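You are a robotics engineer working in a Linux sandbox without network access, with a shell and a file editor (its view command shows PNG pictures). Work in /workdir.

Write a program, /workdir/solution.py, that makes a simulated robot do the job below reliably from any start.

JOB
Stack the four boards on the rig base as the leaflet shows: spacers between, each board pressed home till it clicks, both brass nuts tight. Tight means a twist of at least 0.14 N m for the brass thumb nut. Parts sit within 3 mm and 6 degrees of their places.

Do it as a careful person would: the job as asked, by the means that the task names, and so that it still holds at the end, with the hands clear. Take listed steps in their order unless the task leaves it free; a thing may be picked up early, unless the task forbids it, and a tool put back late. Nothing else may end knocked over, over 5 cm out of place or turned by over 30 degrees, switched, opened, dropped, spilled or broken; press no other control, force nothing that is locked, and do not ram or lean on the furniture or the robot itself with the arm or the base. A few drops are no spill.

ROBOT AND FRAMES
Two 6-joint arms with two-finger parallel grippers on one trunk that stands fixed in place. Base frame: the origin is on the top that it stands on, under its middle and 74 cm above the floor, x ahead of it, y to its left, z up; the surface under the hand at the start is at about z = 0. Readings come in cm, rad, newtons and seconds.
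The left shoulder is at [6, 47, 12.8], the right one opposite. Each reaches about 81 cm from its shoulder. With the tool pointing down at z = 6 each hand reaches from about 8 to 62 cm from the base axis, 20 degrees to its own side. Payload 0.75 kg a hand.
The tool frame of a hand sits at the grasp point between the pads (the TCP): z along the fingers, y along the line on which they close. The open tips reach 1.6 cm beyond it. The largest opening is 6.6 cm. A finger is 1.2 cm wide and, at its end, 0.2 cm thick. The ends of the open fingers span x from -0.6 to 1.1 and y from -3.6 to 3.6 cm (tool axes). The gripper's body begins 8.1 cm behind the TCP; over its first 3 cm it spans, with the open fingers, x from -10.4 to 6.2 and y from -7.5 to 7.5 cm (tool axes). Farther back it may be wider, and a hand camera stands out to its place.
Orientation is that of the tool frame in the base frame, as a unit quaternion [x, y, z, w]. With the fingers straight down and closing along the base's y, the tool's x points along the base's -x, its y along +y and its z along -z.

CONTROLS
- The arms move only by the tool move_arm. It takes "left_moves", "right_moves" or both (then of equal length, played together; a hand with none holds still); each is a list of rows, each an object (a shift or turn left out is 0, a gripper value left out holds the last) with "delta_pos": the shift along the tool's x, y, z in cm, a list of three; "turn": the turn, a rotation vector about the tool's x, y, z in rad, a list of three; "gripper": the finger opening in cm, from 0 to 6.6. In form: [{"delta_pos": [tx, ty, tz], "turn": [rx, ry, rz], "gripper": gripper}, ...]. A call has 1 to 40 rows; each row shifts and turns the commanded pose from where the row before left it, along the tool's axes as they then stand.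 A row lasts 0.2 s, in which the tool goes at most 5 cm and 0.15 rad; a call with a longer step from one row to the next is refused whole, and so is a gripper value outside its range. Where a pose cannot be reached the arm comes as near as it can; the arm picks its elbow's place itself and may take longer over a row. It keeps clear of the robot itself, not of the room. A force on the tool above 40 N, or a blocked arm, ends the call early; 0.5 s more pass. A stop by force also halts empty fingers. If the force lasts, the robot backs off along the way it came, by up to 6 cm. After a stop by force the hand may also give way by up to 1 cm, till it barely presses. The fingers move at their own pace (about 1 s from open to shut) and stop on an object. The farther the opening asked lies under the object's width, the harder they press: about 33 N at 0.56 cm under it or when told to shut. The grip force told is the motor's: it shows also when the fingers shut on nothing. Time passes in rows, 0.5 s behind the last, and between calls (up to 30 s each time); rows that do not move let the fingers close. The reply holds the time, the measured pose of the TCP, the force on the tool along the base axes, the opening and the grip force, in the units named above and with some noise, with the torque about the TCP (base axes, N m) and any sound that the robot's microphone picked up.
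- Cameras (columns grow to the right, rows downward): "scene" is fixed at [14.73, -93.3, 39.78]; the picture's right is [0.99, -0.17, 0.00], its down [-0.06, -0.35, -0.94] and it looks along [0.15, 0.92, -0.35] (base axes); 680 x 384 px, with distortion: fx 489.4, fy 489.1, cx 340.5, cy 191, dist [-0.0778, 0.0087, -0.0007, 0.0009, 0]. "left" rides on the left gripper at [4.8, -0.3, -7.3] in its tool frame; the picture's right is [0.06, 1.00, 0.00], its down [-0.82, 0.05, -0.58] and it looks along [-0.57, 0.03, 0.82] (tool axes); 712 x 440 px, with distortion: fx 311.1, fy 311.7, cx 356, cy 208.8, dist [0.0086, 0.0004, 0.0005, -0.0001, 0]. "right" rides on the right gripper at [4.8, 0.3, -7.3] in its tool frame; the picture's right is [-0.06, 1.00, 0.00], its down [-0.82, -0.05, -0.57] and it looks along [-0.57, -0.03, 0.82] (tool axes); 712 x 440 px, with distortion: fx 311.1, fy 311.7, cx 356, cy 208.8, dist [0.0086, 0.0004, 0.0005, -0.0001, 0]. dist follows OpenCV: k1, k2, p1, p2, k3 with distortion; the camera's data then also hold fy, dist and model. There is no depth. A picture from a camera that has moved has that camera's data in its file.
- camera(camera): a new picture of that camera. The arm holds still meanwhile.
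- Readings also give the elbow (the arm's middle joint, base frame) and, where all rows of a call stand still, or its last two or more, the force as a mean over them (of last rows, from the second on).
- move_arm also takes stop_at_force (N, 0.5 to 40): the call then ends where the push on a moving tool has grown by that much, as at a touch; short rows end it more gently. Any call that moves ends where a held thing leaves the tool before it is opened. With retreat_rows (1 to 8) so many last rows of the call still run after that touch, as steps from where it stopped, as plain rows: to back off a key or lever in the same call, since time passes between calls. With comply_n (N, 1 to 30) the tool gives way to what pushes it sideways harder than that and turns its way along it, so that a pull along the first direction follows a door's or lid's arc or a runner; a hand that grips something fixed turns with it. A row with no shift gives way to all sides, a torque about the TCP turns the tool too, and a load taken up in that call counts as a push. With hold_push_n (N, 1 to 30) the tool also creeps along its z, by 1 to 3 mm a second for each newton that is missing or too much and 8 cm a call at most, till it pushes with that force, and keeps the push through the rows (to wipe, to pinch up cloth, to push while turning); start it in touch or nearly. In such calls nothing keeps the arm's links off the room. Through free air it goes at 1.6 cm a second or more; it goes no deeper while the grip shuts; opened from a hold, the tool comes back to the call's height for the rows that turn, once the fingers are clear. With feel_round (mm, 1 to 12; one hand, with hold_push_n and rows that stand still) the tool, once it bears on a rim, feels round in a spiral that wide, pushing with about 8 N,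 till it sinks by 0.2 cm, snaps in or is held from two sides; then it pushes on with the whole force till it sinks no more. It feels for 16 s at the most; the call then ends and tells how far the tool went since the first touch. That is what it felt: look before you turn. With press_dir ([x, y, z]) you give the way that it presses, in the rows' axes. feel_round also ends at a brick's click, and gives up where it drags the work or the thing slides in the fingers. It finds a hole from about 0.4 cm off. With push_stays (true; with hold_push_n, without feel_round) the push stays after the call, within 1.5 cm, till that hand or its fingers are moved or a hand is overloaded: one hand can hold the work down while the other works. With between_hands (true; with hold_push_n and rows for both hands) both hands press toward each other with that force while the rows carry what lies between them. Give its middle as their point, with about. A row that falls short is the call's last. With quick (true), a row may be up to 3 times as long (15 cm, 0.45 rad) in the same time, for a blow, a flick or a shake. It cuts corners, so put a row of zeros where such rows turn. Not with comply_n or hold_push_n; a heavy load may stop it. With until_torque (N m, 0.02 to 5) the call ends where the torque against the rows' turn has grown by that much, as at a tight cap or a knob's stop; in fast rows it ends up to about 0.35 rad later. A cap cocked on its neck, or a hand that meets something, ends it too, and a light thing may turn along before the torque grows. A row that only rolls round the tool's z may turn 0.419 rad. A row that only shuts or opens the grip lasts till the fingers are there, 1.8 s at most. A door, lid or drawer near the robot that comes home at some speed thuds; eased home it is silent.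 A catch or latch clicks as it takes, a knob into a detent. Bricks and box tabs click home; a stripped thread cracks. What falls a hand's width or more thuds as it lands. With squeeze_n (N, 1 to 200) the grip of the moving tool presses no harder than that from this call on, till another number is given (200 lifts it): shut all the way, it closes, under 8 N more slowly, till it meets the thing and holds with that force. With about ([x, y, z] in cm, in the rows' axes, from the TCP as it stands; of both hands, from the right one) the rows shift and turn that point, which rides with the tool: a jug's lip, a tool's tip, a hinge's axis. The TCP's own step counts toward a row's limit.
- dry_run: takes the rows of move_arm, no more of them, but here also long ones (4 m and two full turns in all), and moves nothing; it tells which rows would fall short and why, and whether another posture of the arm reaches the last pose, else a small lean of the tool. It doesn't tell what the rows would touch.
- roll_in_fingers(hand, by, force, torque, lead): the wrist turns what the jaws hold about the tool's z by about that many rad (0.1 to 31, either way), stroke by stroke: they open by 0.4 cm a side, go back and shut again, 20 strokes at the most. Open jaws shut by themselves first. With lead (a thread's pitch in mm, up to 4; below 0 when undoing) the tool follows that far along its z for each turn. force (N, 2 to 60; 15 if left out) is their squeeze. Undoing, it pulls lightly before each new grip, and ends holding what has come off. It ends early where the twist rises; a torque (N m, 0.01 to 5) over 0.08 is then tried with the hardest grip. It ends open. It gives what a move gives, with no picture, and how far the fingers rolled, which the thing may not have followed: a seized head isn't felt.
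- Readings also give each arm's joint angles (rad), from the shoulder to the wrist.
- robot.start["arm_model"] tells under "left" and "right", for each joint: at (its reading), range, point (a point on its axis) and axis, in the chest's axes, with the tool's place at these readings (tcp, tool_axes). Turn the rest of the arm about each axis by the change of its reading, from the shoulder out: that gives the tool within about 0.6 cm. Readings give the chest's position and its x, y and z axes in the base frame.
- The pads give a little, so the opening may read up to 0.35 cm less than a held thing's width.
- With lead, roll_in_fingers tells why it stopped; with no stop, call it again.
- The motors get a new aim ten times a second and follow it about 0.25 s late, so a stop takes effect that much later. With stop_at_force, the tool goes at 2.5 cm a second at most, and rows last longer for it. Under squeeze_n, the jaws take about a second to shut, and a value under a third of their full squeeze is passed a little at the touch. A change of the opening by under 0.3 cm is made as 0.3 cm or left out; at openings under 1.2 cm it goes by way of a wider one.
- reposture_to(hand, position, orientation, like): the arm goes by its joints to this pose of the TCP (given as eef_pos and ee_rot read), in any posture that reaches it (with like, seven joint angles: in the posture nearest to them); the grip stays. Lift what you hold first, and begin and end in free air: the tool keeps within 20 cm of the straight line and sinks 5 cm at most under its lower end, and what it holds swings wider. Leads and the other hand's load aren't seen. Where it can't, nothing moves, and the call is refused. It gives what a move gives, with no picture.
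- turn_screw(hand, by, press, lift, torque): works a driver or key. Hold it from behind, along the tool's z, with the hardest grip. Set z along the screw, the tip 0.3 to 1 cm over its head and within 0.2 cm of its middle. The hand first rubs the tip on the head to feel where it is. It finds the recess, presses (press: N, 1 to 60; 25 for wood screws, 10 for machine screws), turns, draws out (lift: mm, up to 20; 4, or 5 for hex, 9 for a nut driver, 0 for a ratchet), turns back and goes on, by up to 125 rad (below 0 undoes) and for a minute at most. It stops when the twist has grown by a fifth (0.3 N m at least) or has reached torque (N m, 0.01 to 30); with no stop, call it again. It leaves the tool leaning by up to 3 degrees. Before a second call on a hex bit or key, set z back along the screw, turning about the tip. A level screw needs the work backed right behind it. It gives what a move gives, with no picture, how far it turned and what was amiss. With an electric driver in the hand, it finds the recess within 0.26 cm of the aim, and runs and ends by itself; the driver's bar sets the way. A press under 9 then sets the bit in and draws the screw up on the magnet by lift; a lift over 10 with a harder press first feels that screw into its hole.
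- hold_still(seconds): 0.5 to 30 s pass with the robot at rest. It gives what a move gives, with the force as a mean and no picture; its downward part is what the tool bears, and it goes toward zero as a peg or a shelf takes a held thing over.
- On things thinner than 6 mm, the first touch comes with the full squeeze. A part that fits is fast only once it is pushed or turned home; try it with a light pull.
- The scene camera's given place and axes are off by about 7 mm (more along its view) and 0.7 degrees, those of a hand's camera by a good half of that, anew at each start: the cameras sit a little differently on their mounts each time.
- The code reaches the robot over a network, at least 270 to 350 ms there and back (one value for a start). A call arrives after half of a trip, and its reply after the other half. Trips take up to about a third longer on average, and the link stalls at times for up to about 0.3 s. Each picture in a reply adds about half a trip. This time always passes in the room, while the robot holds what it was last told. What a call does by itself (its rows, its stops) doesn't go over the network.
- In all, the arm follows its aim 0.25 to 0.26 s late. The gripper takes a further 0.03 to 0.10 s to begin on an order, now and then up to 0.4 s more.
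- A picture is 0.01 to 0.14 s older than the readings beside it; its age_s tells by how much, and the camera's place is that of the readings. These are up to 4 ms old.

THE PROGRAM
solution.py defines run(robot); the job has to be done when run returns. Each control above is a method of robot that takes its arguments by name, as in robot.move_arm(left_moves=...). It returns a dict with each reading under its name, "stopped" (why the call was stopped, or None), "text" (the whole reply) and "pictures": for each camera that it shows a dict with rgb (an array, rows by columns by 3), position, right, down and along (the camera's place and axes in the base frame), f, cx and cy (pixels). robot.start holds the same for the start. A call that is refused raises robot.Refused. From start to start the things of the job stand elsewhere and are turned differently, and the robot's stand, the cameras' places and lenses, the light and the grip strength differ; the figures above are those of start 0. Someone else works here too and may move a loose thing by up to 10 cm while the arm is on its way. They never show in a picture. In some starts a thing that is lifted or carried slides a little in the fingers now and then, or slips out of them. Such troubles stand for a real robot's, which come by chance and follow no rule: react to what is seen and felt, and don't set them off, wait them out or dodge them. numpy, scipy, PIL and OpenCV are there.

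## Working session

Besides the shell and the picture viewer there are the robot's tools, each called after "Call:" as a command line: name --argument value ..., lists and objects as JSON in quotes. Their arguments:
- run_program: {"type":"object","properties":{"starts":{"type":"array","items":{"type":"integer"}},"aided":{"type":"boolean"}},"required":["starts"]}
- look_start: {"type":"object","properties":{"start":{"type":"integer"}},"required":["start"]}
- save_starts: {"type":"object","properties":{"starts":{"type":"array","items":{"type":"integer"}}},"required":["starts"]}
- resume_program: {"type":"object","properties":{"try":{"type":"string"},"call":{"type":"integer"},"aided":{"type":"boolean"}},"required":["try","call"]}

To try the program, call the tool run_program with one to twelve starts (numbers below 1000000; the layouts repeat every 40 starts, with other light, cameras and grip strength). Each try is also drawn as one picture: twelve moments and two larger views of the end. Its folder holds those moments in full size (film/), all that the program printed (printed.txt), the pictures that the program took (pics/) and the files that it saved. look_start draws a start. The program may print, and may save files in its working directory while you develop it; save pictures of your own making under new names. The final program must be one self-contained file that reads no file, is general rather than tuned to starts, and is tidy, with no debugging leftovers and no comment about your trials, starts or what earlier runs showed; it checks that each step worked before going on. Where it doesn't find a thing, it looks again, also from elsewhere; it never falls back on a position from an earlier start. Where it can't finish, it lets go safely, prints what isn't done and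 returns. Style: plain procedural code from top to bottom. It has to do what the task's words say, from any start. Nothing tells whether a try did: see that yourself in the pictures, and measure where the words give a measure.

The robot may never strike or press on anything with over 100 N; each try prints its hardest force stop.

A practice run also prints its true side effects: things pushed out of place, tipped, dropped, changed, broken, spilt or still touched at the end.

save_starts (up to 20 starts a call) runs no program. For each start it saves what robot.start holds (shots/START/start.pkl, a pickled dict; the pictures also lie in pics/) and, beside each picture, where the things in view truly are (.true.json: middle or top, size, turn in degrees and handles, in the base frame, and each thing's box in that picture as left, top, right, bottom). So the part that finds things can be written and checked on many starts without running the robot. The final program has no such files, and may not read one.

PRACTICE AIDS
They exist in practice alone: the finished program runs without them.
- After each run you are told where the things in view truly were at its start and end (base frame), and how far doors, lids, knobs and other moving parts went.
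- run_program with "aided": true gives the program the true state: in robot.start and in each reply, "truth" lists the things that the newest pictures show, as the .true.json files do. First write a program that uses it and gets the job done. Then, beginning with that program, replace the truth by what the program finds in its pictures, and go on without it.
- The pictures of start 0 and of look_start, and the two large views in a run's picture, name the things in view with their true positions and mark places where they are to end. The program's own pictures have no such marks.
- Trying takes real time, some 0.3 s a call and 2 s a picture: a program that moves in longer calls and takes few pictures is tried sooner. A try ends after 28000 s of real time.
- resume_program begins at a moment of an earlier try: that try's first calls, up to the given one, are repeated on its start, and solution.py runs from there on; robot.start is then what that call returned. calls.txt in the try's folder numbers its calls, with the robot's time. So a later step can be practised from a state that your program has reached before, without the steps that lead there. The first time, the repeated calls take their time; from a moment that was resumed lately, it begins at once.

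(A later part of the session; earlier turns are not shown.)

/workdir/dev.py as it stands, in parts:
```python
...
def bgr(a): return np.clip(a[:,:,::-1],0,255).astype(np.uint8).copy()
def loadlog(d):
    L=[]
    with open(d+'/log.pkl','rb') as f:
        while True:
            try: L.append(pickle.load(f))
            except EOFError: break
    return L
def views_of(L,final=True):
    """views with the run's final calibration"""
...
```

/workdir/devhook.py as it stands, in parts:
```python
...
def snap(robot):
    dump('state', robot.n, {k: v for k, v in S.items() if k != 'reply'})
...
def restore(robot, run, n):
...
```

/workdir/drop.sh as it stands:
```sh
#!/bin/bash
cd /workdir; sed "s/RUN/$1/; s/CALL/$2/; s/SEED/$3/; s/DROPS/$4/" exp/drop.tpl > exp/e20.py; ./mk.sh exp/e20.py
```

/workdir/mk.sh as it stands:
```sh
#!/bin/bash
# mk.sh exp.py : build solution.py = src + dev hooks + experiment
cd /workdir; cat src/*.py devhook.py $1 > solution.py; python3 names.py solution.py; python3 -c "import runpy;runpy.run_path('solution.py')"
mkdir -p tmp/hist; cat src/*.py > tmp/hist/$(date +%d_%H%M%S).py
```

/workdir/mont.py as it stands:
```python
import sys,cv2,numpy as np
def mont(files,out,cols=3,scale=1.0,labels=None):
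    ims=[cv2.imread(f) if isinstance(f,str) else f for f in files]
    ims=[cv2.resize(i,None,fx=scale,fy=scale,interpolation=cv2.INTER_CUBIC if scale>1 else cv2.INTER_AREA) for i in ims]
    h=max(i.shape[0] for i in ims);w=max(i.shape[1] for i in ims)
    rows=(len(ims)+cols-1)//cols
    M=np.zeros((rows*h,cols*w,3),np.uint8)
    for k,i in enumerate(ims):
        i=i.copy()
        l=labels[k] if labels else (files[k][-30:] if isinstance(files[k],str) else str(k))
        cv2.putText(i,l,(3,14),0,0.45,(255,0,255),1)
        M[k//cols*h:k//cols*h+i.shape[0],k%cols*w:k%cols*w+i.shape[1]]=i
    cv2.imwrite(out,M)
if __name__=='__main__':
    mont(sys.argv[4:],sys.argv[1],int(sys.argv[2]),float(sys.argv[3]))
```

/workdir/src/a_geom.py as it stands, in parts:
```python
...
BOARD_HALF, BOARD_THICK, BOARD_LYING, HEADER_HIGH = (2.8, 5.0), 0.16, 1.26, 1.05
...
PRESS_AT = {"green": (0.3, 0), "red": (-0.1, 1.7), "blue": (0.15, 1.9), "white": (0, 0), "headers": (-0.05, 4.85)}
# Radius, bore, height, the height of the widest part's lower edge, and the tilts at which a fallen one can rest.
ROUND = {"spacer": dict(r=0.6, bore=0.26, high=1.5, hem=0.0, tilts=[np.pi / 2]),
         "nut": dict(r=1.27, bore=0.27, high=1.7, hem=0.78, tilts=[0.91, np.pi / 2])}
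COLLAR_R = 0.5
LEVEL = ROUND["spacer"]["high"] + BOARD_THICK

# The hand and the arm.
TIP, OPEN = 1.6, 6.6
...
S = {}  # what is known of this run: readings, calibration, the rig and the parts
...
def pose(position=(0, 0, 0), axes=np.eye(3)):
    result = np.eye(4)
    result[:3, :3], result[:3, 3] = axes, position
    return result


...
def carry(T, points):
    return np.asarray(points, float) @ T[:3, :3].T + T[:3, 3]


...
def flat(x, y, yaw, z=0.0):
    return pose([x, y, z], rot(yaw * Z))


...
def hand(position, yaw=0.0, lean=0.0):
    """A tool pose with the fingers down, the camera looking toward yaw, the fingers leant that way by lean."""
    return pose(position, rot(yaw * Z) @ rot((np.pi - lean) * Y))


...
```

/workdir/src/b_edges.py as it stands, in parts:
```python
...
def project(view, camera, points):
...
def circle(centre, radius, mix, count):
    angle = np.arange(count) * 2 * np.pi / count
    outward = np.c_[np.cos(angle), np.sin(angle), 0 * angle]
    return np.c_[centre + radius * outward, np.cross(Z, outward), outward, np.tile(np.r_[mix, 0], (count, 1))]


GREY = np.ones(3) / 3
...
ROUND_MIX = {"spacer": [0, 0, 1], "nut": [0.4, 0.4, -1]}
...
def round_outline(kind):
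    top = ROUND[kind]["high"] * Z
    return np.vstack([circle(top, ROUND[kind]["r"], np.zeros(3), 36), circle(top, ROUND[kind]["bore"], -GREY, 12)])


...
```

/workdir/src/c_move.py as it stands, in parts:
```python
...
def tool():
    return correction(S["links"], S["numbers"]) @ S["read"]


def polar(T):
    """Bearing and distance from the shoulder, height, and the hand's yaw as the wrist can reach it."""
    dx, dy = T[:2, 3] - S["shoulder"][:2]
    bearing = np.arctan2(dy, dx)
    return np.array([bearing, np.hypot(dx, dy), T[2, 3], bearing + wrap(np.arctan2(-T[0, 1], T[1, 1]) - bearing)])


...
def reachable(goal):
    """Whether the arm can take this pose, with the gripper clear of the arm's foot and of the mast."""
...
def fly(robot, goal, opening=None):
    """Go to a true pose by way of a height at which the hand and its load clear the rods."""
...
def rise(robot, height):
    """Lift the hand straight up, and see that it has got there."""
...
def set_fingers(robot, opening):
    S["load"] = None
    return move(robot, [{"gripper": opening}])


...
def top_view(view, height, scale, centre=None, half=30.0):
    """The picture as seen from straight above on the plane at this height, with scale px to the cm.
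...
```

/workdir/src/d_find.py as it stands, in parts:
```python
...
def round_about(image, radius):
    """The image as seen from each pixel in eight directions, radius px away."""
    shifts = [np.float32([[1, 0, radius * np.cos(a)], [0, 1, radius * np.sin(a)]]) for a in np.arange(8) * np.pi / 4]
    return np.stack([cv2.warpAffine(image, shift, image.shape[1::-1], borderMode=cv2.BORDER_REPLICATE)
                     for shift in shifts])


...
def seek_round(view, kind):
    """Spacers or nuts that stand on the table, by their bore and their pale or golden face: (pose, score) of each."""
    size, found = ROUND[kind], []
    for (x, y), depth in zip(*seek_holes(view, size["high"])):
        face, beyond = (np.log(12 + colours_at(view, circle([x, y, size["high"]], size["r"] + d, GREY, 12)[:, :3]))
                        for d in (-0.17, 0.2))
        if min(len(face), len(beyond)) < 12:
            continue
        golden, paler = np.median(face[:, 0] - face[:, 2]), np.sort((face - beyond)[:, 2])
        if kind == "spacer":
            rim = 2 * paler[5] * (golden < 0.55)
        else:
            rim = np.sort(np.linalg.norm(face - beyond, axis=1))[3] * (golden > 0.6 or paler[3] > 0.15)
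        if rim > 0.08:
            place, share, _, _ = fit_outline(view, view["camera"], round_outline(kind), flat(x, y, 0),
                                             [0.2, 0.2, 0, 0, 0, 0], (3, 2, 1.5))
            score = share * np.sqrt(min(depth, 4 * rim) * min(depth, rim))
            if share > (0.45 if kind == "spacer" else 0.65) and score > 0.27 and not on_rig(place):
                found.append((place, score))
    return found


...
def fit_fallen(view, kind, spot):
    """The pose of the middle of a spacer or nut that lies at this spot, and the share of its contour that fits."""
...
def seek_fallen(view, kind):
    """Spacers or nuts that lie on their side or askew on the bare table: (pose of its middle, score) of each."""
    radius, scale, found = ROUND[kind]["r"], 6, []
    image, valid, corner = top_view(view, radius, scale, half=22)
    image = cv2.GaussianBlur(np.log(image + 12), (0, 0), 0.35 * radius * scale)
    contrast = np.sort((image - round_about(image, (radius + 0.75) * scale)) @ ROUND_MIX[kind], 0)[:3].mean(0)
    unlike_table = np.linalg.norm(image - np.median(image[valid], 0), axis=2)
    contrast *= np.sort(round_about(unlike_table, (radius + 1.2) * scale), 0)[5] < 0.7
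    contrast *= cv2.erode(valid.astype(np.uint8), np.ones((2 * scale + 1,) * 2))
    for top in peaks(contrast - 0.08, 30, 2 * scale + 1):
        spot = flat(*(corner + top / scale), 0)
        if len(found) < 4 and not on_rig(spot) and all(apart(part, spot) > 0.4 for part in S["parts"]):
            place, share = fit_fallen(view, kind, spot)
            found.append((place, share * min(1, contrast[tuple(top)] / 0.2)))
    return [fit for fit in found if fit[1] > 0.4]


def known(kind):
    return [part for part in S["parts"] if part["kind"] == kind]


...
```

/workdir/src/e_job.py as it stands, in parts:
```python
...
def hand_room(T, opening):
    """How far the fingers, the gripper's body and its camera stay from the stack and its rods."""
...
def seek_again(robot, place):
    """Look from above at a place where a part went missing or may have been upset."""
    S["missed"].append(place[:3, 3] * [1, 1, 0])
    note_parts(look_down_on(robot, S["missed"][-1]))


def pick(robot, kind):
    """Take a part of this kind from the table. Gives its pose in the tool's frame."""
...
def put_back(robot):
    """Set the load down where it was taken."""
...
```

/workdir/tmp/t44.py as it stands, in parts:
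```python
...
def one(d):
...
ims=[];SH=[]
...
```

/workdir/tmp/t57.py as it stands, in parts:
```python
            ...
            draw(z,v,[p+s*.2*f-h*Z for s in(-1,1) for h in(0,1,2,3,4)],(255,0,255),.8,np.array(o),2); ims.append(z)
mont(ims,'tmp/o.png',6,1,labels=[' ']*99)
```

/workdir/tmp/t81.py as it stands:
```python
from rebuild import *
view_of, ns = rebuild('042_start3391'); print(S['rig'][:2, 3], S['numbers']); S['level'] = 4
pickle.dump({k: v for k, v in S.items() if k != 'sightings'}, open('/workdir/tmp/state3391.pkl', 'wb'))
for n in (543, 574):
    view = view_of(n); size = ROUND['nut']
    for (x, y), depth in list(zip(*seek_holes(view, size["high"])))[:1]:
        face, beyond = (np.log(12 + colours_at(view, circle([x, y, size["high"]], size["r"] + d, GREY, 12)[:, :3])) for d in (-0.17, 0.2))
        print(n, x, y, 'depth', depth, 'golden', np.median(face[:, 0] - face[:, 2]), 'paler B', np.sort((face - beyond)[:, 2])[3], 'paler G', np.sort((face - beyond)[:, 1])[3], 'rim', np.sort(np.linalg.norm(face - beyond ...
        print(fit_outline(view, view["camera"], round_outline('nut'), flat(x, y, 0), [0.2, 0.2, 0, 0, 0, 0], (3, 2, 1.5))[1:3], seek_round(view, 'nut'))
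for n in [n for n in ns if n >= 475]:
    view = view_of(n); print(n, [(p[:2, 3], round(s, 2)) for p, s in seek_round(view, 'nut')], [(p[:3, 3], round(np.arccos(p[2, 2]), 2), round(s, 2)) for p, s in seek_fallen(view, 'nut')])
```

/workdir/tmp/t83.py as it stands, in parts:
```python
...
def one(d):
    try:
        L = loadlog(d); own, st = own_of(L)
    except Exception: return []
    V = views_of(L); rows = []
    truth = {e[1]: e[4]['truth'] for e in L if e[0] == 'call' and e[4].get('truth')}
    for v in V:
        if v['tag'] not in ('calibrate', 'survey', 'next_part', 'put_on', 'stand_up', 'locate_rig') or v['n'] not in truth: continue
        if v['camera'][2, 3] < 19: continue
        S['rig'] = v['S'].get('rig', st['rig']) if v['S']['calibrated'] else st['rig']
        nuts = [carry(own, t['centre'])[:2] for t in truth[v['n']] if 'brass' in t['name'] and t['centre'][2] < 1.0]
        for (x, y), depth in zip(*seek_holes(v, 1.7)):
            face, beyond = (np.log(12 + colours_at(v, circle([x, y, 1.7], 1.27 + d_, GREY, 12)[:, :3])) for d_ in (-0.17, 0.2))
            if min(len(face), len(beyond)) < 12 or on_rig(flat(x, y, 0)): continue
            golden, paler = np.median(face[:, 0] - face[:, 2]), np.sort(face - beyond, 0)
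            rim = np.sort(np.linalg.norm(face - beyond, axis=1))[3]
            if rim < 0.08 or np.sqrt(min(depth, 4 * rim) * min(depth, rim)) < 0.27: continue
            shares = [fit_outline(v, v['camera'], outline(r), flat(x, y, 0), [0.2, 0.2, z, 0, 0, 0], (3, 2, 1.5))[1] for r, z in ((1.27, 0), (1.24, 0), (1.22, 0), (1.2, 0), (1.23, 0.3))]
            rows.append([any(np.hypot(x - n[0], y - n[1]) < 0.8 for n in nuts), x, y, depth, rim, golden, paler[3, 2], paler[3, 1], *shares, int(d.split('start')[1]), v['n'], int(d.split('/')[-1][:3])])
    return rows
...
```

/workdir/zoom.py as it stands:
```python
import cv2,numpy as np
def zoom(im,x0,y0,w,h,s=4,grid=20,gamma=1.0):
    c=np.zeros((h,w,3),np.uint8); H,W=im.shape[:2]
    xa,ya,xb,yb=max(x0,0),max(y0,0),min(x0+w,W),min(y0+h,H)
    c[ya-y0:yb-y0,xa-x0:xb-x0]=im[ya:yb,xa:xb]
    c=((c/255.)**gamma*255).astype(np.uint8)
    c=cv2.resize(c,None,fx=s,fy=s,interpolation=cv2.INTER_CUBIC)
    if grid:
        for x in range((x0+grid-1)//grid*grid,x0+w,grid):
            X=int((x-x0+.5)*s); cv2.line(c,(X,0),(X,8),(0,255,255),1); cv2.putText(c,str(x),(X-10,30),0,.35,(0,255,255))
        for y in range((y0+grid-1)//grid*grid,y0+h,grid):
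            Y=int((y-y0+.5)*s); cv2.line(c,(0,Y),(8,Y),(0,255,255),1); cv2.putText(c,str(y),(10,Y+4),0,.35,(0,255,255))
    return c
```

```bash
cd /workdir && python3 -c "
from PIL import Image
im=Image.open('runs/042_start3095/film.png'); im.crop((0,600,1280,1000)).resize((1920,600),Image.LANCZOS).save('tmp/m1.png')"; grep -n "trace(" src/*.py | cut -c1-170
```

```text
src/a_geom.py:75:    sine, cosine = np.linalg.norm(skew), (np.trace(matrix) - 1) / 2
src/c_move.py:337:    trace("calibration", len(S["sightings"]), np.sqrt(np.mean(misses(best)[18:] ** 2)), np.abs(misses(best)[18:]).max())
src/d_find.py:55:    trace("round", share, count, place[:3, 3] - near[:3, 3])
src/e_job.py:95:        trace("fallen", [(f[0][:3, 3], f[0][:3, 2], round(f[1], 2)) for f in near])
src/e_job.py:179:        trace("MISSED", kind)
src/e_job.py:215:    trace("rig", [(round(float(f[1]), 2), f[2]) for f in fits], gap(max(fits, key=lambda fit: fit[2])[0], S["rig"]))
src/e_job.py:259:    trace("load", share, max(fit[2] for fit in fits), gap(place, held))
src/f_run.py:61:    trace("aligned", gap(hand_for(held, rod, ROD_TOP + 0.35), tool()))
src/f_run.py:63:    trace("down", gap(hand_for(held, rod, ROD_TOP), tool()))
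src/f_run.py:66:        trace("further", gap(hand_for(held, rod, ROD_TOP), tool()))
src/f_run.py:69:        trace("felt", gap(hand_for(held, rod, ROD_TOP), tool()))
src/f_run.py:93:        trace("seated", gap(hand_for(held, rod, seat_of(kind)), tool()))
src/f_run.py:96:    trace("PUT BACK")
src/f_run.py:117:            trace("spacer", colour_names(view, face).count("white"))
src/f_run.py:124:            trace("board", fit[1], fit[2], gap(fit[0], place))
src/f_run.py:141:            trace("LOST", tool()[:3, 3])
src/f_run.py:166:                trace("pressed", force, 0, S["clicks"], gap(lifted(spot, -0.9), tool()))
src/f_run.py:192:        trace("inch", S["q"][5], twists[-1], tool()[2, 3])
src/f_run.py:225:        trace("grip", S["opening"], carry(inverse(tool()), nut[:3, 3]), tool()[2, 3])
src/f_run.py:230:        trace("rolled", state, S["q"][5], S["opening"], carry(inverse(tool()), nut[:3, 3]), tool()[2, 3], [t['yaw'] for t in truths(robot, 'rig base')])
```

View /workdir/tmp/m1.png

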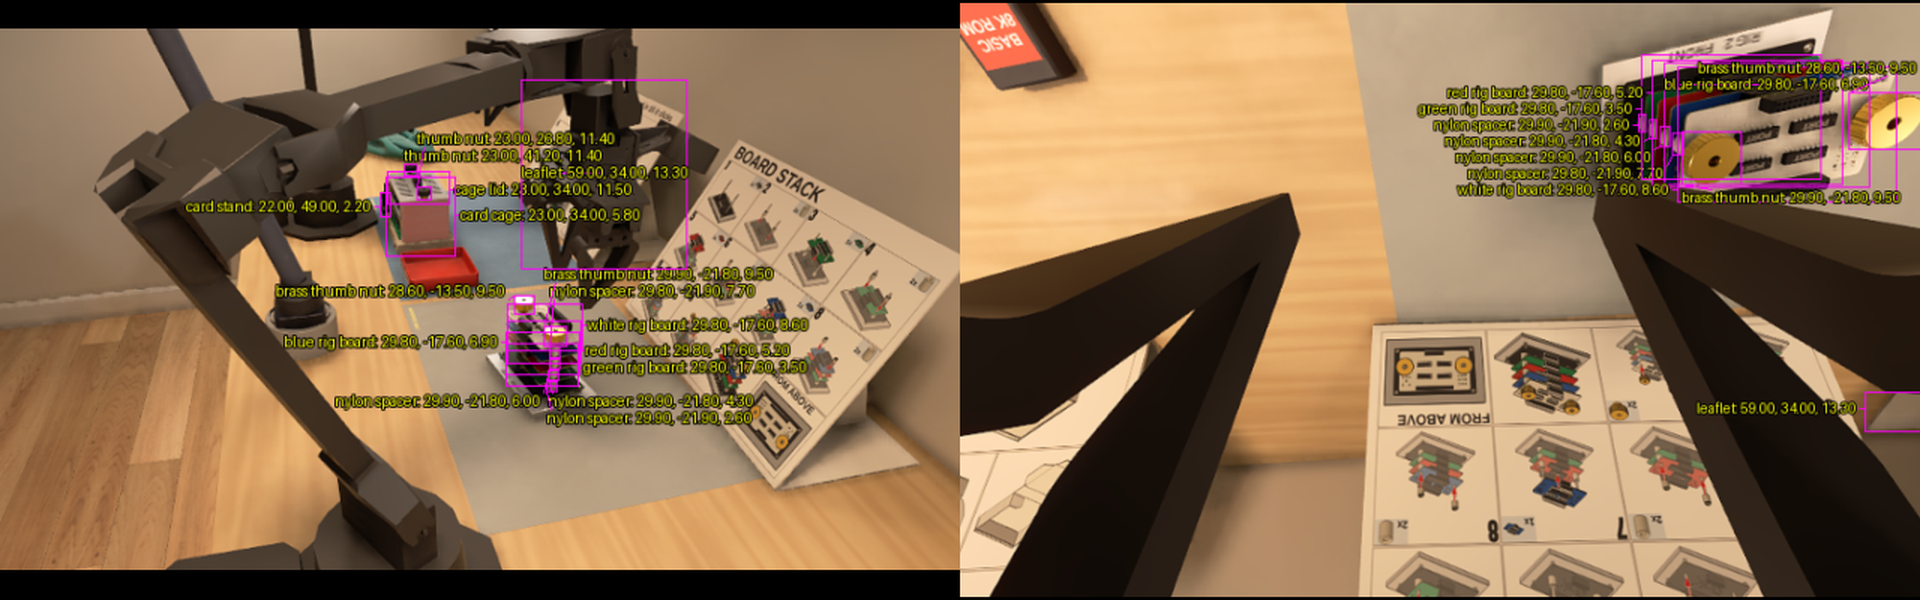

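```bash
cd /workdir && cp -r src tmp/src_040 && python3 - <<'EOF'
import re
def sub(f, a, b):
    s = open(f).read(); assert s.count(a) == 1, (f, a, s.count(a)); open(f, 'w').write(s.replace(a, b))
import glob
def where(a): return [f for f in glob.glob('src/*.py') if a in open(f).read()][0]
def rep(a, b): sub(where(a), a, b)
rep('''# Radius, bore, height, the height of the widest part's lower edge, and the tilts at which a fallen one can rest.
ROUND = {"spacer": dict(r=0.6, bore=0.26, high=1.5, hem=0.0, tilts=[np.pi / 2]),
         "nut": dict(r=1.27, bore=0.27, high=1.7, hem=0.78, tilts=[0.91, np.pi / 2])}''',
'''# Radius in all, of the top face and of the bore; height; where the widest part begins; the tilts of a fallen one.
ROUND = {"spacer": dict(r=0.6, face=0.6, bore=0.26, high=1.5, hem=0.0, tilts=[np.pi / 2]),
         "nut": dict(r=1.27, face=1.24, bore=0.27, high=1.7, hem=0.78, tilts=[0.91, np.pi / 2])}''')
rep('''    return np.vstack([circle(top, ROUND[kind]["r"], np.zeros(3), 36), circle(top, ROUND[kind]["bore"], -GREY, 12)])''',
    '''    return np.vstack([circle(top, ROUND[kind]["face"], np.zeros(3), 36), circle(top, ROUND[kind]["bore"], -GREY, 12)])''')
rep('''np.sort((face - beyond)[:, 2])
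        if kind == "spacer":
            rim = 2 * paler[5] * (golden < 0.55)''', '''np.sort(face - beyond, 0)
        if kind == "spacer":
            rim = 2 * paler[5, 2] * (golden < 0.55)''')
rep('(golden > 0.6 or paler[3] > 0.15)', '(golden > 0.6 or paler[3, 1] > 0.15)')
rep('''LEVEL = ROUND["spacer"]["high"] + BOARD_THICK
''', '''LEVEL = ROUND["spacer"]["high"] + BOARD_THICK
TO_LEAFLET = 16.0  # this far behind the rig stands the leaflet, whose drawings look like parts
''')
rep('''    contrast *= cv2.erode(valid.astype(np.uint8), np.ones((2 * scale + 1,) * 2))
''', '''    contrast *= cv2.erode(valid.astype(np.uint8), np.ones((2 * scale + 1,) * 2))
    contrast[corner[0] + np.arange(len(contrast)) / scale > S["rig"][0, 3] + TO_LEAFLET] = 0
''')
EOF
python3 tmp/t81.py 2>&1 | grep -v '\[\] \[\]' | cut -c1-200; ./drop.sh 037_start1083 402 1 8
```

```text
[ 30.41 -21.99] [-0.   -0.   -0.    0.01  0.01  0.01 -0.61  0.13  0.53  0.   -0.01  0.    0.   -0.    0.    0.02  0.    0.  ]
543 9.711996204958009 -22.951858526743642 depth 1.2760551 golden 0.67745996 paler B 0.06168604 paler G 0.29500246 rim 0.3683186
(np.float64(0.8958333333333334), 43) [(array([[  1.  ,  -0.  ,   0.  ,   9.7 ],
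       [  0.  ,   1.  ,   0.  , -22.87],
       [ -0.  ,  -0.  ,   1.  ,  -0.  ],
       [  0.  ,   0.  ,   0.  ,   1.  ]]), np.float64(0.6141489843527477))]
574 9.63523435541266 -23.55823173582917 depth 1.2181025 golden 0.6832192 paler B 0.08457661 paler G 0.27075195 rim 0.33903676
(np.float64(1.0), 48) [(array([[  1.  ,  -0.  ,   0.  ,   9.68],
       [  0.  ,   1.  ,   0.  , -23.48],
       [ -0.  ,  -0.  ,   1.  ,  -0.  ],
       [  0.  ,   0.  ,   0.  ,   1.  ]]), np.float64(0.6426363587379456))]
478 [] [(array([  9.47, -23.28,   1.21]), np.float64(0.91), np.float64(0.42))]
480 [] [(array([  9.52, -22.48,   1.18]), np.float64(1.57), np.float64(0.77))]
488 [] [(array([  9.74, -22.97,   1.21]), np.float64(0.91), np.float64(0.46))]
529 [] [(array([  9.51, -22.49,   1.18]), np.float64(1.57), np.float64(0.68))]
543 [(array([  9.7 , -22.87]), np.float64(0.61))] [(array([  9.69, -22.76,   1.21]), np.float64(0.91), np.float64(0.69))]
559 [] [(array([  9.69, -23.54,   1.21]), np.float64(0.91), np.float64(0.91))]
574 [(array([  9.68, -23.48]), np.float64(0.64))] [(array([  9.69, -23.38,   1.21]), np.float64(0.91), np.float64(0.61))]
undefined: [] unused: ['copy', 'own', 'time']
```

Call:
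resume_program --try "037_start1083" --call 402 --aided true

```text
start 1083: the program ran to its end; ended at 944 s after 109 calls; force stops 0; side effects: none; picture: runs/044_start1083/film.png
truly, at the start (base frame, cm): nylon spacer middle [17.7, -17.0, 0.8], turned 66.0 degrees; nylon spacer middle [24.1, -33.2, 0.8], turned -101.0 degrees; nylon spacer middle [13.3, -14.7, 0.8], turned -16.0 degrees; nylon spacer middle [17.4, -22.8, 0.8], turned -34.0 degrees; nylon spacer middle [14.2, -7.7, 0.8], turned -103.0 degrees; nylon spacer middle [10.5, -29.7, 0.8], turned -118.0 degrees; nylon spacer middle [23.0, 3.1, 0.8], turned 173.0 degrees; nylon spacer middle [31.2, -32.7, 0.8], turned -124.0 degrees; green rig board middle [37.4, -40.4, 1.1], turned -80.0 degrees; red rig board middle [28.9, -5.1, 1.1], turned -86.0 degrees; blue rig board middle [27.1, -40.8, 1.1], turned -90.0 degrees; white rig board middle [38.8, -6.7, 1.1], turned -91.0 degrees; brass thumb nut middle [21.8, -17.7, 0.9], turned -65.0 degrees; brass thumb nut middle [21.8, -24.0, 0.9], turned -88.0 degrees; thumb nut middle [23.0, 36.2, 11.4], turned -90.0 degrees; processor card middle [23.0, 33.2, 6.6], turned -90.0 degrees
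truly, at the end (base frame, cm): green rig board middle [30.6, -22.1, 3.5], turned -91.0 degrees; red rig board middle [30.6, -22.1, 5.2], turned -91.0 degrees; blue rig board middle [30.6, -22.1, 6.9], turned -91.0 degrees; white rig board middle [30.6, -22.1, 8.6], turned -91.0 degrees; brass thumb nut middle [29.9, -26.3, 9.5], turned -71.0 degrees; brass thumb nut middle [22.0, -24.1, 0.9], turned -92.0 degrees; thumb nut middle [23.0, 36.2, 11.4], turned -90.0 degrees; rig base middle [30.6, -22.1, 4.8], turned -91.0 degrees; processor card middle [23.0, 33.2, 6.6], turned -90.0 degrees; cage lid middle [23.0, 29.0, 11.5], turned -90.0 degrees; card stand middle [22.0, 44.0, 2.2], turned -90.0 degrees; new card middle [23.0, 30.4, 6.6], turned -90.0 degrees; leaflet middle [59.0, 29.0, 13.3], turned -90.0 degrees; program card middle [23.0, 27.6, 6.6], turned -90.0 degrees; card cage middle [23.0, 29.0, 5.8], turned -90.0 degrees; serial card middle [23.0, 24.8, 6.6], turned -90.0 degrees
```

```bash
cd /workdir && grep == runs/044*/trace.txt; echo; grep -h LOST runs/0[23]*/trace.txt | wc -l; grep -B2 -A1 LOST runs/0[23]*/trace.txt | grep -E "LOST|!" | cut -c1-190 | head -60; ./drop.sh 037_start1166 411 2 12
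```

```text
409 == PICKED after 7
414 == DROPPED from [ 21.5  -24.06  13.7 ] [([21.8, -24.1, 0.9], 0)] known 1
421 == PICKED after 7
426 == DROPPED from [ 22.76 -22.91  14.27] [([21.6, -24.2, 0.9], 0)] known 1
433 == PICKED after 7
438 == DROPPED from [ 25.25 -20.97  14.08] [([21.8, -24.2, 0.9], 0)] known 0
449 == PICKED after 11
454 == DROPPED from [ 25.12 -20.9   13.96] [([21.8, -24.1, 0.9], 0)] known 0
467 == PICKED after 13
472 == DROPPED from [ 21.49 -23.97  12.05] [([21.8, -24.0, 0.9], 0)] known 1
479 == PICKED after 7
484 == DROPPED from [ 21.34 -24.    11.98] [([21.9, -23.9, 0.9], 0)] known 1
490 == PICKED after 6
495 == DROPPED from [ 25.35 -20.86  13.94] [([22.0, -24.0, 0.9], 0)] known 0
506 == PICKED after 11
511 == DROPPED from [ 25.52 -20.81  13.98] [([22.0, -24.1, 0.9], 0)] known 0

5
runs/021_start14/trace.txt-  ! 400 move_arm None stopped in row 4 (right hand): the held thing left the tool; the commanded pose is now the measured one 0.0
runs/021_start14/trace.txt:   400 LOST [ 23.59 -26.41   4.6 ] F [-2.3, -0.8, 0.0] Tz -0.08
runs/031_start1027/trace.txt-  ! 419 move_arm None stopped in row 11 (right hand): the force on the tool passed its limit at 54 N (the readings are from after th 2.01
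runs/031_start1027/trace.txt:   419 LOST [ 26.97 -11.92  10.34] F [-1.1, -0.7, -0.6] Tz -0.13
runs/031_start872/trace.txt-  ! 147 move_arm None stopped in row 10 (right hand): the held thing left the tool; the commanded pose is now the measured one 0.0
runs/031_start872/trace.txt:   147 LOST [ 30.45 -16.25  11.62] F [-0.8, -2.7, -0.5] Tz 0.03
runs/032_start872/trace.txt-  ! 143 move_arm None stopped in row 9 (right hand): the held thing left the tool; the commanded pose is now the measured one 0.0
runs/032_start872/trace.txt:   143 LOST [ 30.6  -16.31  14.29] F [0.8, 0.5, 0.5] Tz -0.02
runs/037_start1497/trace.txt-  ! 410 move_arm None stopped in row 4 (right hand): the held thing left the tool; the commanded pose is now the measured one 0.0
runs/037_start1497/trace.txt:   410 LOST [ 17.37 -22.22  12.4 ] F [1.2, 2.2, 1.5] Tz 0.06
undefined: [] unused: ['copy', 'own', 'time']
```

Call:
resume_program --try "037_start1166" --call 411 --aided true

```text
start 1166: the program ran to its end; ended at 790 s after 20 calls; force stops 0; side effects: none; picture: runs/045_start1166/film.png
truly, at the start (base frame, cm): nylon spacer middle [18.7, -18.7, 0.8], turned -65.0 degrees; nylon spacer middle [22.2, -30.9, 0.8], turned -102.0 degrees; nylon spacer middle [25.5, -8.4, 0.8], turned -99.0 degrees; nylon spacer middle [19.3, -29.8, 0.8], turned -108.0 degrees; nylon spacer middle [18.5, -11.5, 0.8], turned -23.0 degrees; nylon spacer middle [25.8, -30.4, 0.8], turned -114.0 degrees; nylon spacer middle [35.6, -11.2, 0.8], turned -96.0 degrees; nylon spacer middle [37.6, -46.3, 0.8], turned -71.0 degrees; green rig board middle [44.9, -40.6, 1.1], turned -82.0 degrees; red rig board middle [33.1, -2.1, 1.1], turned -99.0 degrees; blue rig board middle [34.3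, -38.3, 1.1], turned -108.0 degrees; white rig board middle [46.3, -11.4, 1.1], turned -84.0 degrees; brass thumb nut middle [25.3, -19.4, 0.9], turned 161.0 degrees; brass thumb nut middle [24.5, -25.5, 0.9], turned -95.0 degrees; thumb nut middle [28.0, 36.2, 11.4], turned -90.0 degrees; processor card middle [28.0, 33.2, 6.6], turned -90.0 degrees
truly, at the end (base frame, cm): nylon spacer middle [34.8, -17.8, 7.7], turned -133.0 degrees; nylon spacer middle [34.9, -17.8, 6.0], turned -157.0 degrees; nylon spacer middle [34.9, -17.9, 4.3], turned -153.0 degrees; nylon spacer middle [34.8, -17.9, 2.6], turned 0.0 degrees; green rig board middle [35.5, -22.0, 3.5], turned -90.0 degrees; red rig board middle [35.5, -22.0, 5.2], turned -90.0 degrees; blue rig board middle [35.5, -22.0, 6.9], turned -90.0 degrees; white rig board middle [35.5, -22.0, 8.6], turned -90.0 degrees; brass thumb nut middle [25.6, -21.0, 1.2], turned 166.0 degrees; rig base middle [35.5, -22.0, 4.8], turned -90.0 degrees; thumb nut middle [28.0, 36.2, 11.4], turned -90.0 degrees; processor card middle [28.0, 33.2, 6.6], turned -90.0 degrees; card stand middle [27.0, 44.0, 2.2], turned -90.0 degrees; cage lid middle [28.0, 29.0, 11.5], turned -90.0 degrees; new card middle [28.0, 30.4, 6.6], turned -90.0 degrees; program card middle [28.0, 27.6, 6.6], turned -90.0 degrees
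```

```bash
cd /workdir && cut -c1-220 runs/045*/trace.txt | tail -20
```

```text
   413 round 0.82 33 [ 0.01  0.03 -0.06]
419 == PICKED after 8
424 == DROPPED from [ 30.74 -18.46  14.1 ] [([25.4, -19.1, 0.9], 0)] known 1
   426 round 0.80 32 [-0.02  0.   -0.05]
  ! 431 move_arm None stopped in row 3 (right hand): the held thing left the tool; the commanded pose is now the measured one 0.0
== FAIL t("a part left the fingers")
<run_path>.Lost: a part left the fingers [([25.6, -21.0, 1.2], 90)]
```

```bash
cd /workdir && cat > tmp/t85.py <<'EOF'
import sys; sys.path.insert(0,'/workdir')
from dev import *
for d, lo, hi in (('045_start1166', 426, 431), ('037_start1497', 404, 410), ('021_start14', 394, 400)):
    print(d)
    for e in loadlog('/workdir/runs/' + d):
        if e[0] == 'call' and lo <= e[1] <= hi and 'right_eef_pos' in e[4]:
            r = e[4]; print(' ', e[1], e[2], len(e[3].get('right_moves', [])), r['clock'], r['right_eef_pos'], 'open', r['right_opening'], 'grip', r['right_gripper_force'], 'F', r['right_wrist_force'], (r['stopped'] or '')[:50])
EOF
python3 tmp/t85.py; cat tmp/slides.py | head -20; grep -h -c "load" runs/037*/trace.txt | head -3; grep -h " load " runs/0{25,27,31,37}*/trace.txt | awk '{gsub(/[][]/," "); if (($5>2||$5<-2||$7>2.5||$7<-2.5)) print}' | head -40
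```

```text
045_start1166
  427 move_arm 3 782.6 [26.12, -19.43, 3.8] open 3.77 grip 0.0 F [1.3, -0.1, 2.0] 
  428 move_arm 2 783.9 [26.01, -19.44, 3.73] open 3.77 grip 0.0 F [4.2, 4.9, -2.6] 
  429 move_arm 4 785.8 [25.95, -19.43, 2.21] open 3.77 grip 0.0 F [0.5, 0.9, 3.3] 
  430 move_arm 1 787.3 [25.86, -19.56, 2.1] open 2.31 grip 33.1 F [-1.5, -2.2, 2.1] 
  431 move_arm 3 789.4 [26.07, -19.33, 4.9] open 0.0 grip 26.4 F [-1.3, -2.5, 0.1] stopped in row 3 (right hand): the held thing left
037_start1497
  404 move_arm 2 748.1 [17.74, -22.61, 3.85] open 3.81 grip 0.0 F [1.3, 1.1, 3.5] 
  405 move_arm 2 749.3 [17.39, -22.71, 3.58] open 3.81 grip 0.1 F [1.6, 2.9, 1.9] 
  406 move_arm 2 750.6 [17.52, -22.55, 3.74] open 3.81 grip 0.1 F [-2.0, -3.8, -0.6] 
  407 move_arm 4 752.5 [17.59, -22.64, 2.07] open 3.81 grip 0.1 F [1.5, -0.2, 3.1] 
  408 move_arm 1 753.8 [17.58, -22.74, 1.97] open 2.23 grip 28.2 F [-0.4, 0.7, 3.3] 
  409 move_arm 3 755.2 [17.58, -22.58, 4.45] open 2.23 grip 28.3 F [-0.3, 1.1, -5.6] 
  410 move_arm 17 757.4 [17.67, -22.57, 12.27] open 0.0 grip 21.3 F [1.2, 2.2, 1.5] stopped in row 4 (right hand): the held thing left
021_start14
  394 move_arm 20 736.4 [25.19, -25.5, 6.92] open 3.88 grip 0.0 F [1.5, 0.7, 3.8] 
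  396 move_arm 3 738.3 [23.99, -26.19, 4.05] open 3.88 grip 0.0 F [2.2, 0.5, 3.2] 
  397 move_arm 2 739.5 [23.92, -26.01, 3.7] open 3.88 grip 0.1 F [2.2, 0.4, 3.9] 
  398 move_arm 4 741.2 [23.82, -26.12, 2.08] open 3.88 grip 0.1 F [-0.6, 1.5, 3.2] 
  399 move_arm 1 742.4 [23.77, -26.1, 2.06] open 2.24 grip 27.9 F [0.4, 2.5, 3.8] 
  400 move_arm 4 744.4 [23.8, -26.19, 4.56] open 0.0 grip 22.2 F [-2.3, -0.8, 0.0] stopped in row 4 (right hand): the held thing left
import sys,glob; sys.path.insert(0,'/workdir')
from dev import *
for d in sorted(sum([glob.glob(a) for a in sys.argv[1:]],[])):
    L=loadlog(d); st=[e for e in L if e[0]=='state']
    if not st: continue
    S.update(st[-1][2]); S['clicks']=0; out=[]; n=0; prev=None
    for e in L:
        if e[0]!='call' or 'right_eef_pos' not in e[4] or not e[4].get('truth'): continue
        note(e[4]); T=tool(); op=e[4]['right_opening']
        nm='spacer' if .9<op<1.3 else 'brass' if 2<op<2.45 else 'rig board' if 5.3<op<5.7 else None
        if not nm or e[4]['right_gripper_force']<10: prev=None; continue
        P=[(carry(inverse(T),carry(S.get('own',np.eye(4)),t['centre'])),t) for t in e[4]['truth'] if nm in t['name']]
        if not P: continue
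        p,t=min(P,key=lambda p:np.linalg.norm(p[0]))
        if np.linalg.norm(p)>3.5: continue
        if prev is None: n+=1
        elif np.linalg.norm(p-prev)>0.3: out.append('%d(t%d,#%d) %s %s z%.0f tilt%s'%(e[1],e[4]['clock'],n,nm[:5],(p-prev).round(1),T[2,3],t.get('tilt')))
        prev=p
    print(d[5:],n,'; '.join(out)[:400])
22
22
22
   259 load 0.53 18   5.9  1.2  0.   0.3 -0.9  0.  
   87 load 0.82 64   2.1  0.7  1.  -0.6 -0.1  0.1 
   301 load 0.65 56   0.8 -0.6 -5.3 -0.1 -0.2  0.5 
   94 load 0.90 83  -0.2 -0.   2.8 -0.4 -0.5 -0.2 
   302 load 0.60 55   2.2  1.1 -0.2  0.4 -0.3 -0.3 
   157 load 0.56 53   0.5 -1.2 -9.3  0.9 -1.6  0.2 
   159 load 0.85 88  -2.4  0.2  0.8 -0.   1.4 -0.3 
   252 load 0.73 22  -2.1 -0.8  0.2 -0.  -0.9  0.  
   292 load 0.72 83   1.5  0.   4.7  0.2  1.4 -0.5 
   90 load 0.90 93  -0.1  0.   5.8  0.9 -0.3  0.7 
   302 load 0.66 71  -0.5  0.8 -6.  -0.4 -0.   0.2 
   282 load 0.66 73  -0.5  1.   5.8 -0.1 -0.7  0.5 
   158 load 0.92 96   0.2  0.   4.1 -0.1 -0.9  0.7 
   203 load 0.69 22   2.8 -0.3  0.1 -0.1  2.8  0.  
   329 load 0.68 72   1.3 -0.2  3.3  0.1  0.3  0.2 
   146 load 0.43 41  -1.3  0.8  8.4  0.4 12.4 -0.6 
   240 load 0.85 80  -1.7 -0.5  6.9 -0.4  0.3 -1.  
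   320 load 0.82 99  -0.5 -0.5  6.1  0.3  0.3 -1.  
   292 load 0.72 55  -2.5 -0.3 -1.1  0.7 -0.9  0.3 
```

```bash
cd /workdir && cat > exp/drop.tpl <<'EOF'

def run(robot):
    robot = restore(robot, 'RUN', CALL)
    rng = np.random.default_rng(SEED)
    def nut(): return [(t['centre'], t['tilt']) for t in robot.truth if 'brass' in t['name'] and abs(t['centre'][2] - 9.5) > .15]
    try:
        for k in range(DROPS + 1):
            n0 = robot.n
            try: held = pick(robot, 'nut')
            except Lost:
                at = tool(); set_fingers(robot, 3.5); rise(robot, 2); seek_again(robot, at); LOG('== slipped', nut()); continue
            LOG(robot.n, '== PICKED after', robot.n - n0)
            if k == DROPS: put_back(robot); break
            while True:
                p = S['rig'][:3, 3] + [rng.uniform(-20, -6), rng.uniform(-9, 9), rng.uniform(4, 7)]
                goal = hand(p, polar(pose(p))[0] + rng.uniform(-2, 2), rng.choice([-1, 1]) * rng.uniform(0.3, 0.8))
                if reachable(goal) and hand_room(goal, 3.5) > 1: break
            fly(robot, goal); set_fingers(robot, 3.5); rise(robot, 3)
            seek_again(robot, pose(p + [*rng.uniform(-4, 4, 2), 0])); S['missed'] = S['missed'][-1:]
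            LOG(robot.n, '== DROPPED from', p, nut(), 'known', len(known('nut')))
    except Exception: LOG('== FAIL', traceback.format_exc()[-70:].strip(), nut())
    snap(robot)
EOF
./drop.sh 037_start1166 411 3 10
```

```text
undefined: [] unused: ['copy', 'own', 'time']
```

Call:
resume_program --try "037_start1166" --call 411 --aided true

```text
start 1166: the program ran to its end; ended at 923 s after 68 calls; force stops 0; side effects: none; picture: runs/046_start1166/film.png
truly, at the start (base frame, cm): nylon spacer middle [18.7, -18.7, 0.8], turned -65.0 degrees; nylon spacer middle [22.2, -30.9, 0.8], turned -102.0 degrees; nylon spacer middle [25.5, -8.4, 0.8], turned -99.0 degrees; nylon spacer middle [19.3, -29.8, 0.8], turned -108.0 degrees; nylon spacer middle [18.5, -11.5, 0.8], turned -23.0 degrees; nylon spacer middle [25.8, -30.4, 0.8], turned -114.0 degrees; nylon spacer middle [35.6, -11.2, 0.8], turned -96.0 degrees; nylon spacer middle [37.6, -46.3, 0.8], turned -71.0 degrees; green rig board middle [44.9, -40.6, 1.1], turned -82.0 degrees; red rig board middle [33.1, -2.1, 1.1], turned -99.0 degrees; blue rig board middle [34.3, -38.3, 1.1], turned -108.0 degrees; white rig board middle [46.3, -11.4, 1.1], turned -84.0 degrees; brass thumb nut middle [25.3, -19.4, 0.9], turned 161.0 degrees; brass thumb nut middle [24.5, -25.5, 0.9], turned -95.0 degrees; thumb nut middle [28.0, 36.2, 11.4], turned -90.0 degrees; processor card middle [28.0, 33.2, 6.6], turned -90.0 degrees
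truly, at the end (base frame, cm): green rig board middle [35.5, -22.0, 3.5], turned -90.0 degrees; red rig board middle [35.5, -22.0, 5.2], turned -90.0 degrees; blue rig board middle [35.5, -22.0, 6.9], turned -90.0 degrees; white rig board middle [35.5, -22.0, 8.6], turned -90.0 degrees; brass thumb nut middle [14.9, -28.1, 1.2], turned -98.0 degrees; brass thumb nut middle [34.9, -26.2, 9.5], turned -150.0 degrees; thumb nut middle [28.0, 36.2, 11.4], turned -90.0 degrees; processor card middle [28.0, 33.2, 6.6], turned -90.0 degrees; card stand middle [27.0, 44.0, 2.2], turned -90.0 degrees; cage lid middle [28.0, 29.0, 11.5], turned -90.0 degrees; new card middle [28.0, 30.4, 6.6], turned -90.0 degrees; program card middle [28.0, 27.6, 6.6], turned -90.0 degrees; card cage middle [28.0, 29.0, 5.8], turned -90.0 degrees; serial card middle [28.0, 24.8, 6.6], turned -90.0 degrees; thumb nut middle [28.0, 21.8, 11.4], turned -90.0 degrees; rig base middle [35.5, -22.0, 4.8], turned -90.0 degrees
```

```bash
cd /workdir && grep -E "==|fallen|MISSED|!" $(ls -d runs/* | tail -1)/trace.txt | cut -c1-200
```

```text
418 == PICKED after 7
423 == DROPPED from [ 17.22 -26.91   6.4 ] [([14.9, -28.1, 1.2], 90)] known 0
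   475 fallen []
   477 fallen []
   479 fallen []
== FAIL se Failed(f"no {kind} was found")
```

```bash
cd /workdir && cat > tmp/t86.py <<'EOF'
import sys; sys.path.insert(0,'/workdir')
import dev; from dev import *
dev.trace = lambda *a: None
L = loadlog('/workdir/runs/046_start1166'); V = views_of(L, False); ims = []
p = carry(S['own'], [14.9, -28.1, 1.2]); kind = 'nut'
for view in V[1:]:
    S.update(view['S']); u = project(view, view['camera'], p)
    if not (5 < u[0] < 707 and 5 < u[1] < 435 and view['clear'][int(u[1]), int(u[0])]): continue
    radius, scale = 1.27, 6
    image, valid, corner = top_view(view, radius, scale, half=22)
    image = cv2.GaussianBlur(np.log(image + 12), (0, 0), 0.35 * radius * scale)
    contrast = np.sort((image - round_about(image, (radius + 0.75) * scale)) @ ROUND_MIX[kind], 0)[:3].mean(0)
    unlike = np.sort(round_about(np.linalg.norm(image - np.median(image[valid], 0), axis=2), (radius + 1.2) * scale), 0)[5]
    i, j = ((p[:2] - corner) * scale).astype(int)
    if not (4 < i < len(image) - 4 and 4 < j < len(image) - 4): continue
    f = fit_fallen(view, kind, flat(*p[:2], 0))
    print(view['n'], 'contrast', contrast[i-3:i+4, j-3:j+4].max().round(2), 'unlike', unlike[i, j].round(2), 'valid', valid[i, j], 'fit', f[0][:3, 3], f[0][:3, 2], round(f[1], 2), [(a[:2, 3], round(s, 2)) for a, s in seek_fallen(view, kind)])
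    z = zoom(bgr(view['rgb']), int(u[0]) - 50, int(u[1]) - 50, 100, 100, 4, 0); cv2.putText(z, str(view['n']), (2, 14), 0, .5, (255, 0, 255), 1); ims.append(z)
mont(ims[:8], 'tmp/o.png', 4, 1, labels=[' '] * 99)
EOF
python3 tmp/t86.py
```

```text
Traceback (most recent call last):
  File "/workdir/tmp/t86.py", line 5, in <module>
    p = carry(S['own'], [14.9, -28.1, 1.2]); kind = 'nut'
              ~^^^^^^^
KeyError: 'own'
```

View /workdir/tmp/o.png

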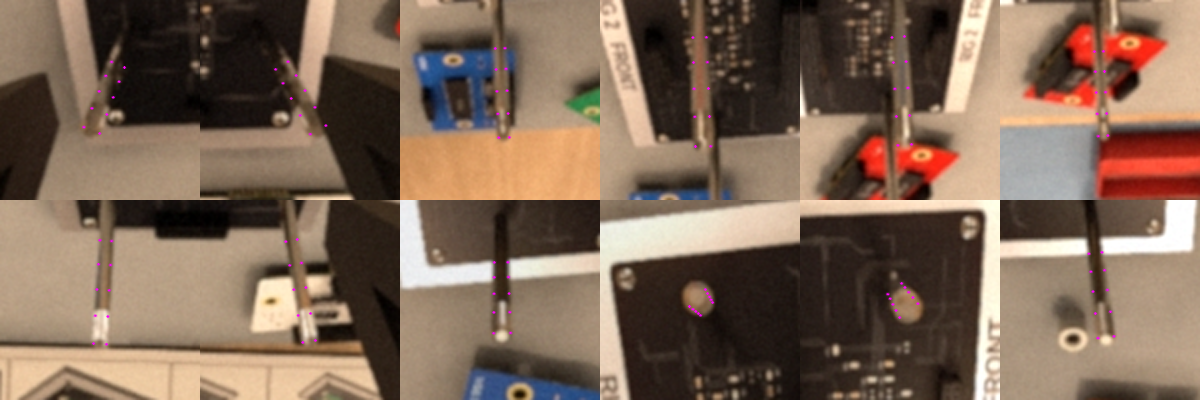

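```bash
cd /workdir && sed -i "s/p = carry(S\['own'\], \[14.9, -28.1, 1.2\])/p = np.array([14.9, -28.1, 1.2])/" tmp/t86.py && python3 tmp/t86.py
```

```text
423 contrast 0.04 unlike 0.18 valid True fit [ 15.13 -28.08   1.18] [-1.    0.06  0.  ] 0.43 []
425 contrast 0.02 unlike 0.15 valid True fit [ 15.16 -28.06   1.18] [-1.    0.06  0.  ] 0.38 []
427 contrast 0.22 unlike 0.15 valid True fit [ 15.13 -28.16   1.18] [-1.    0.08  0.  ] 0.64 [(array([ 15.71, -28.95]), np.float64(0.43))]
431 contrast 0.48 unlike 0.1 valid True fit [ 15.1  -28.13   1.18] [-0.99  0.11  0.  ] 0.71 [(array([ 15.56, -28.79]), np.float64(0.43))]
439 contrast 0.56 unlike 0.13 valid True fit [ 15.   -28.16   1.18] [-0.98  0.19  0.  ] 0.62 []
477 contrast -0.0 unlike 0.16 valid True fit [ 15.04 -28.     1.18] [-0.99  0.16  0.  ] 0.45 []
479 contrast 0.0 unlike 0.15 valid True fit [ 15.31 -28.06   1.21] [ 0.77 -0.16  0.61] 0.43 []
```

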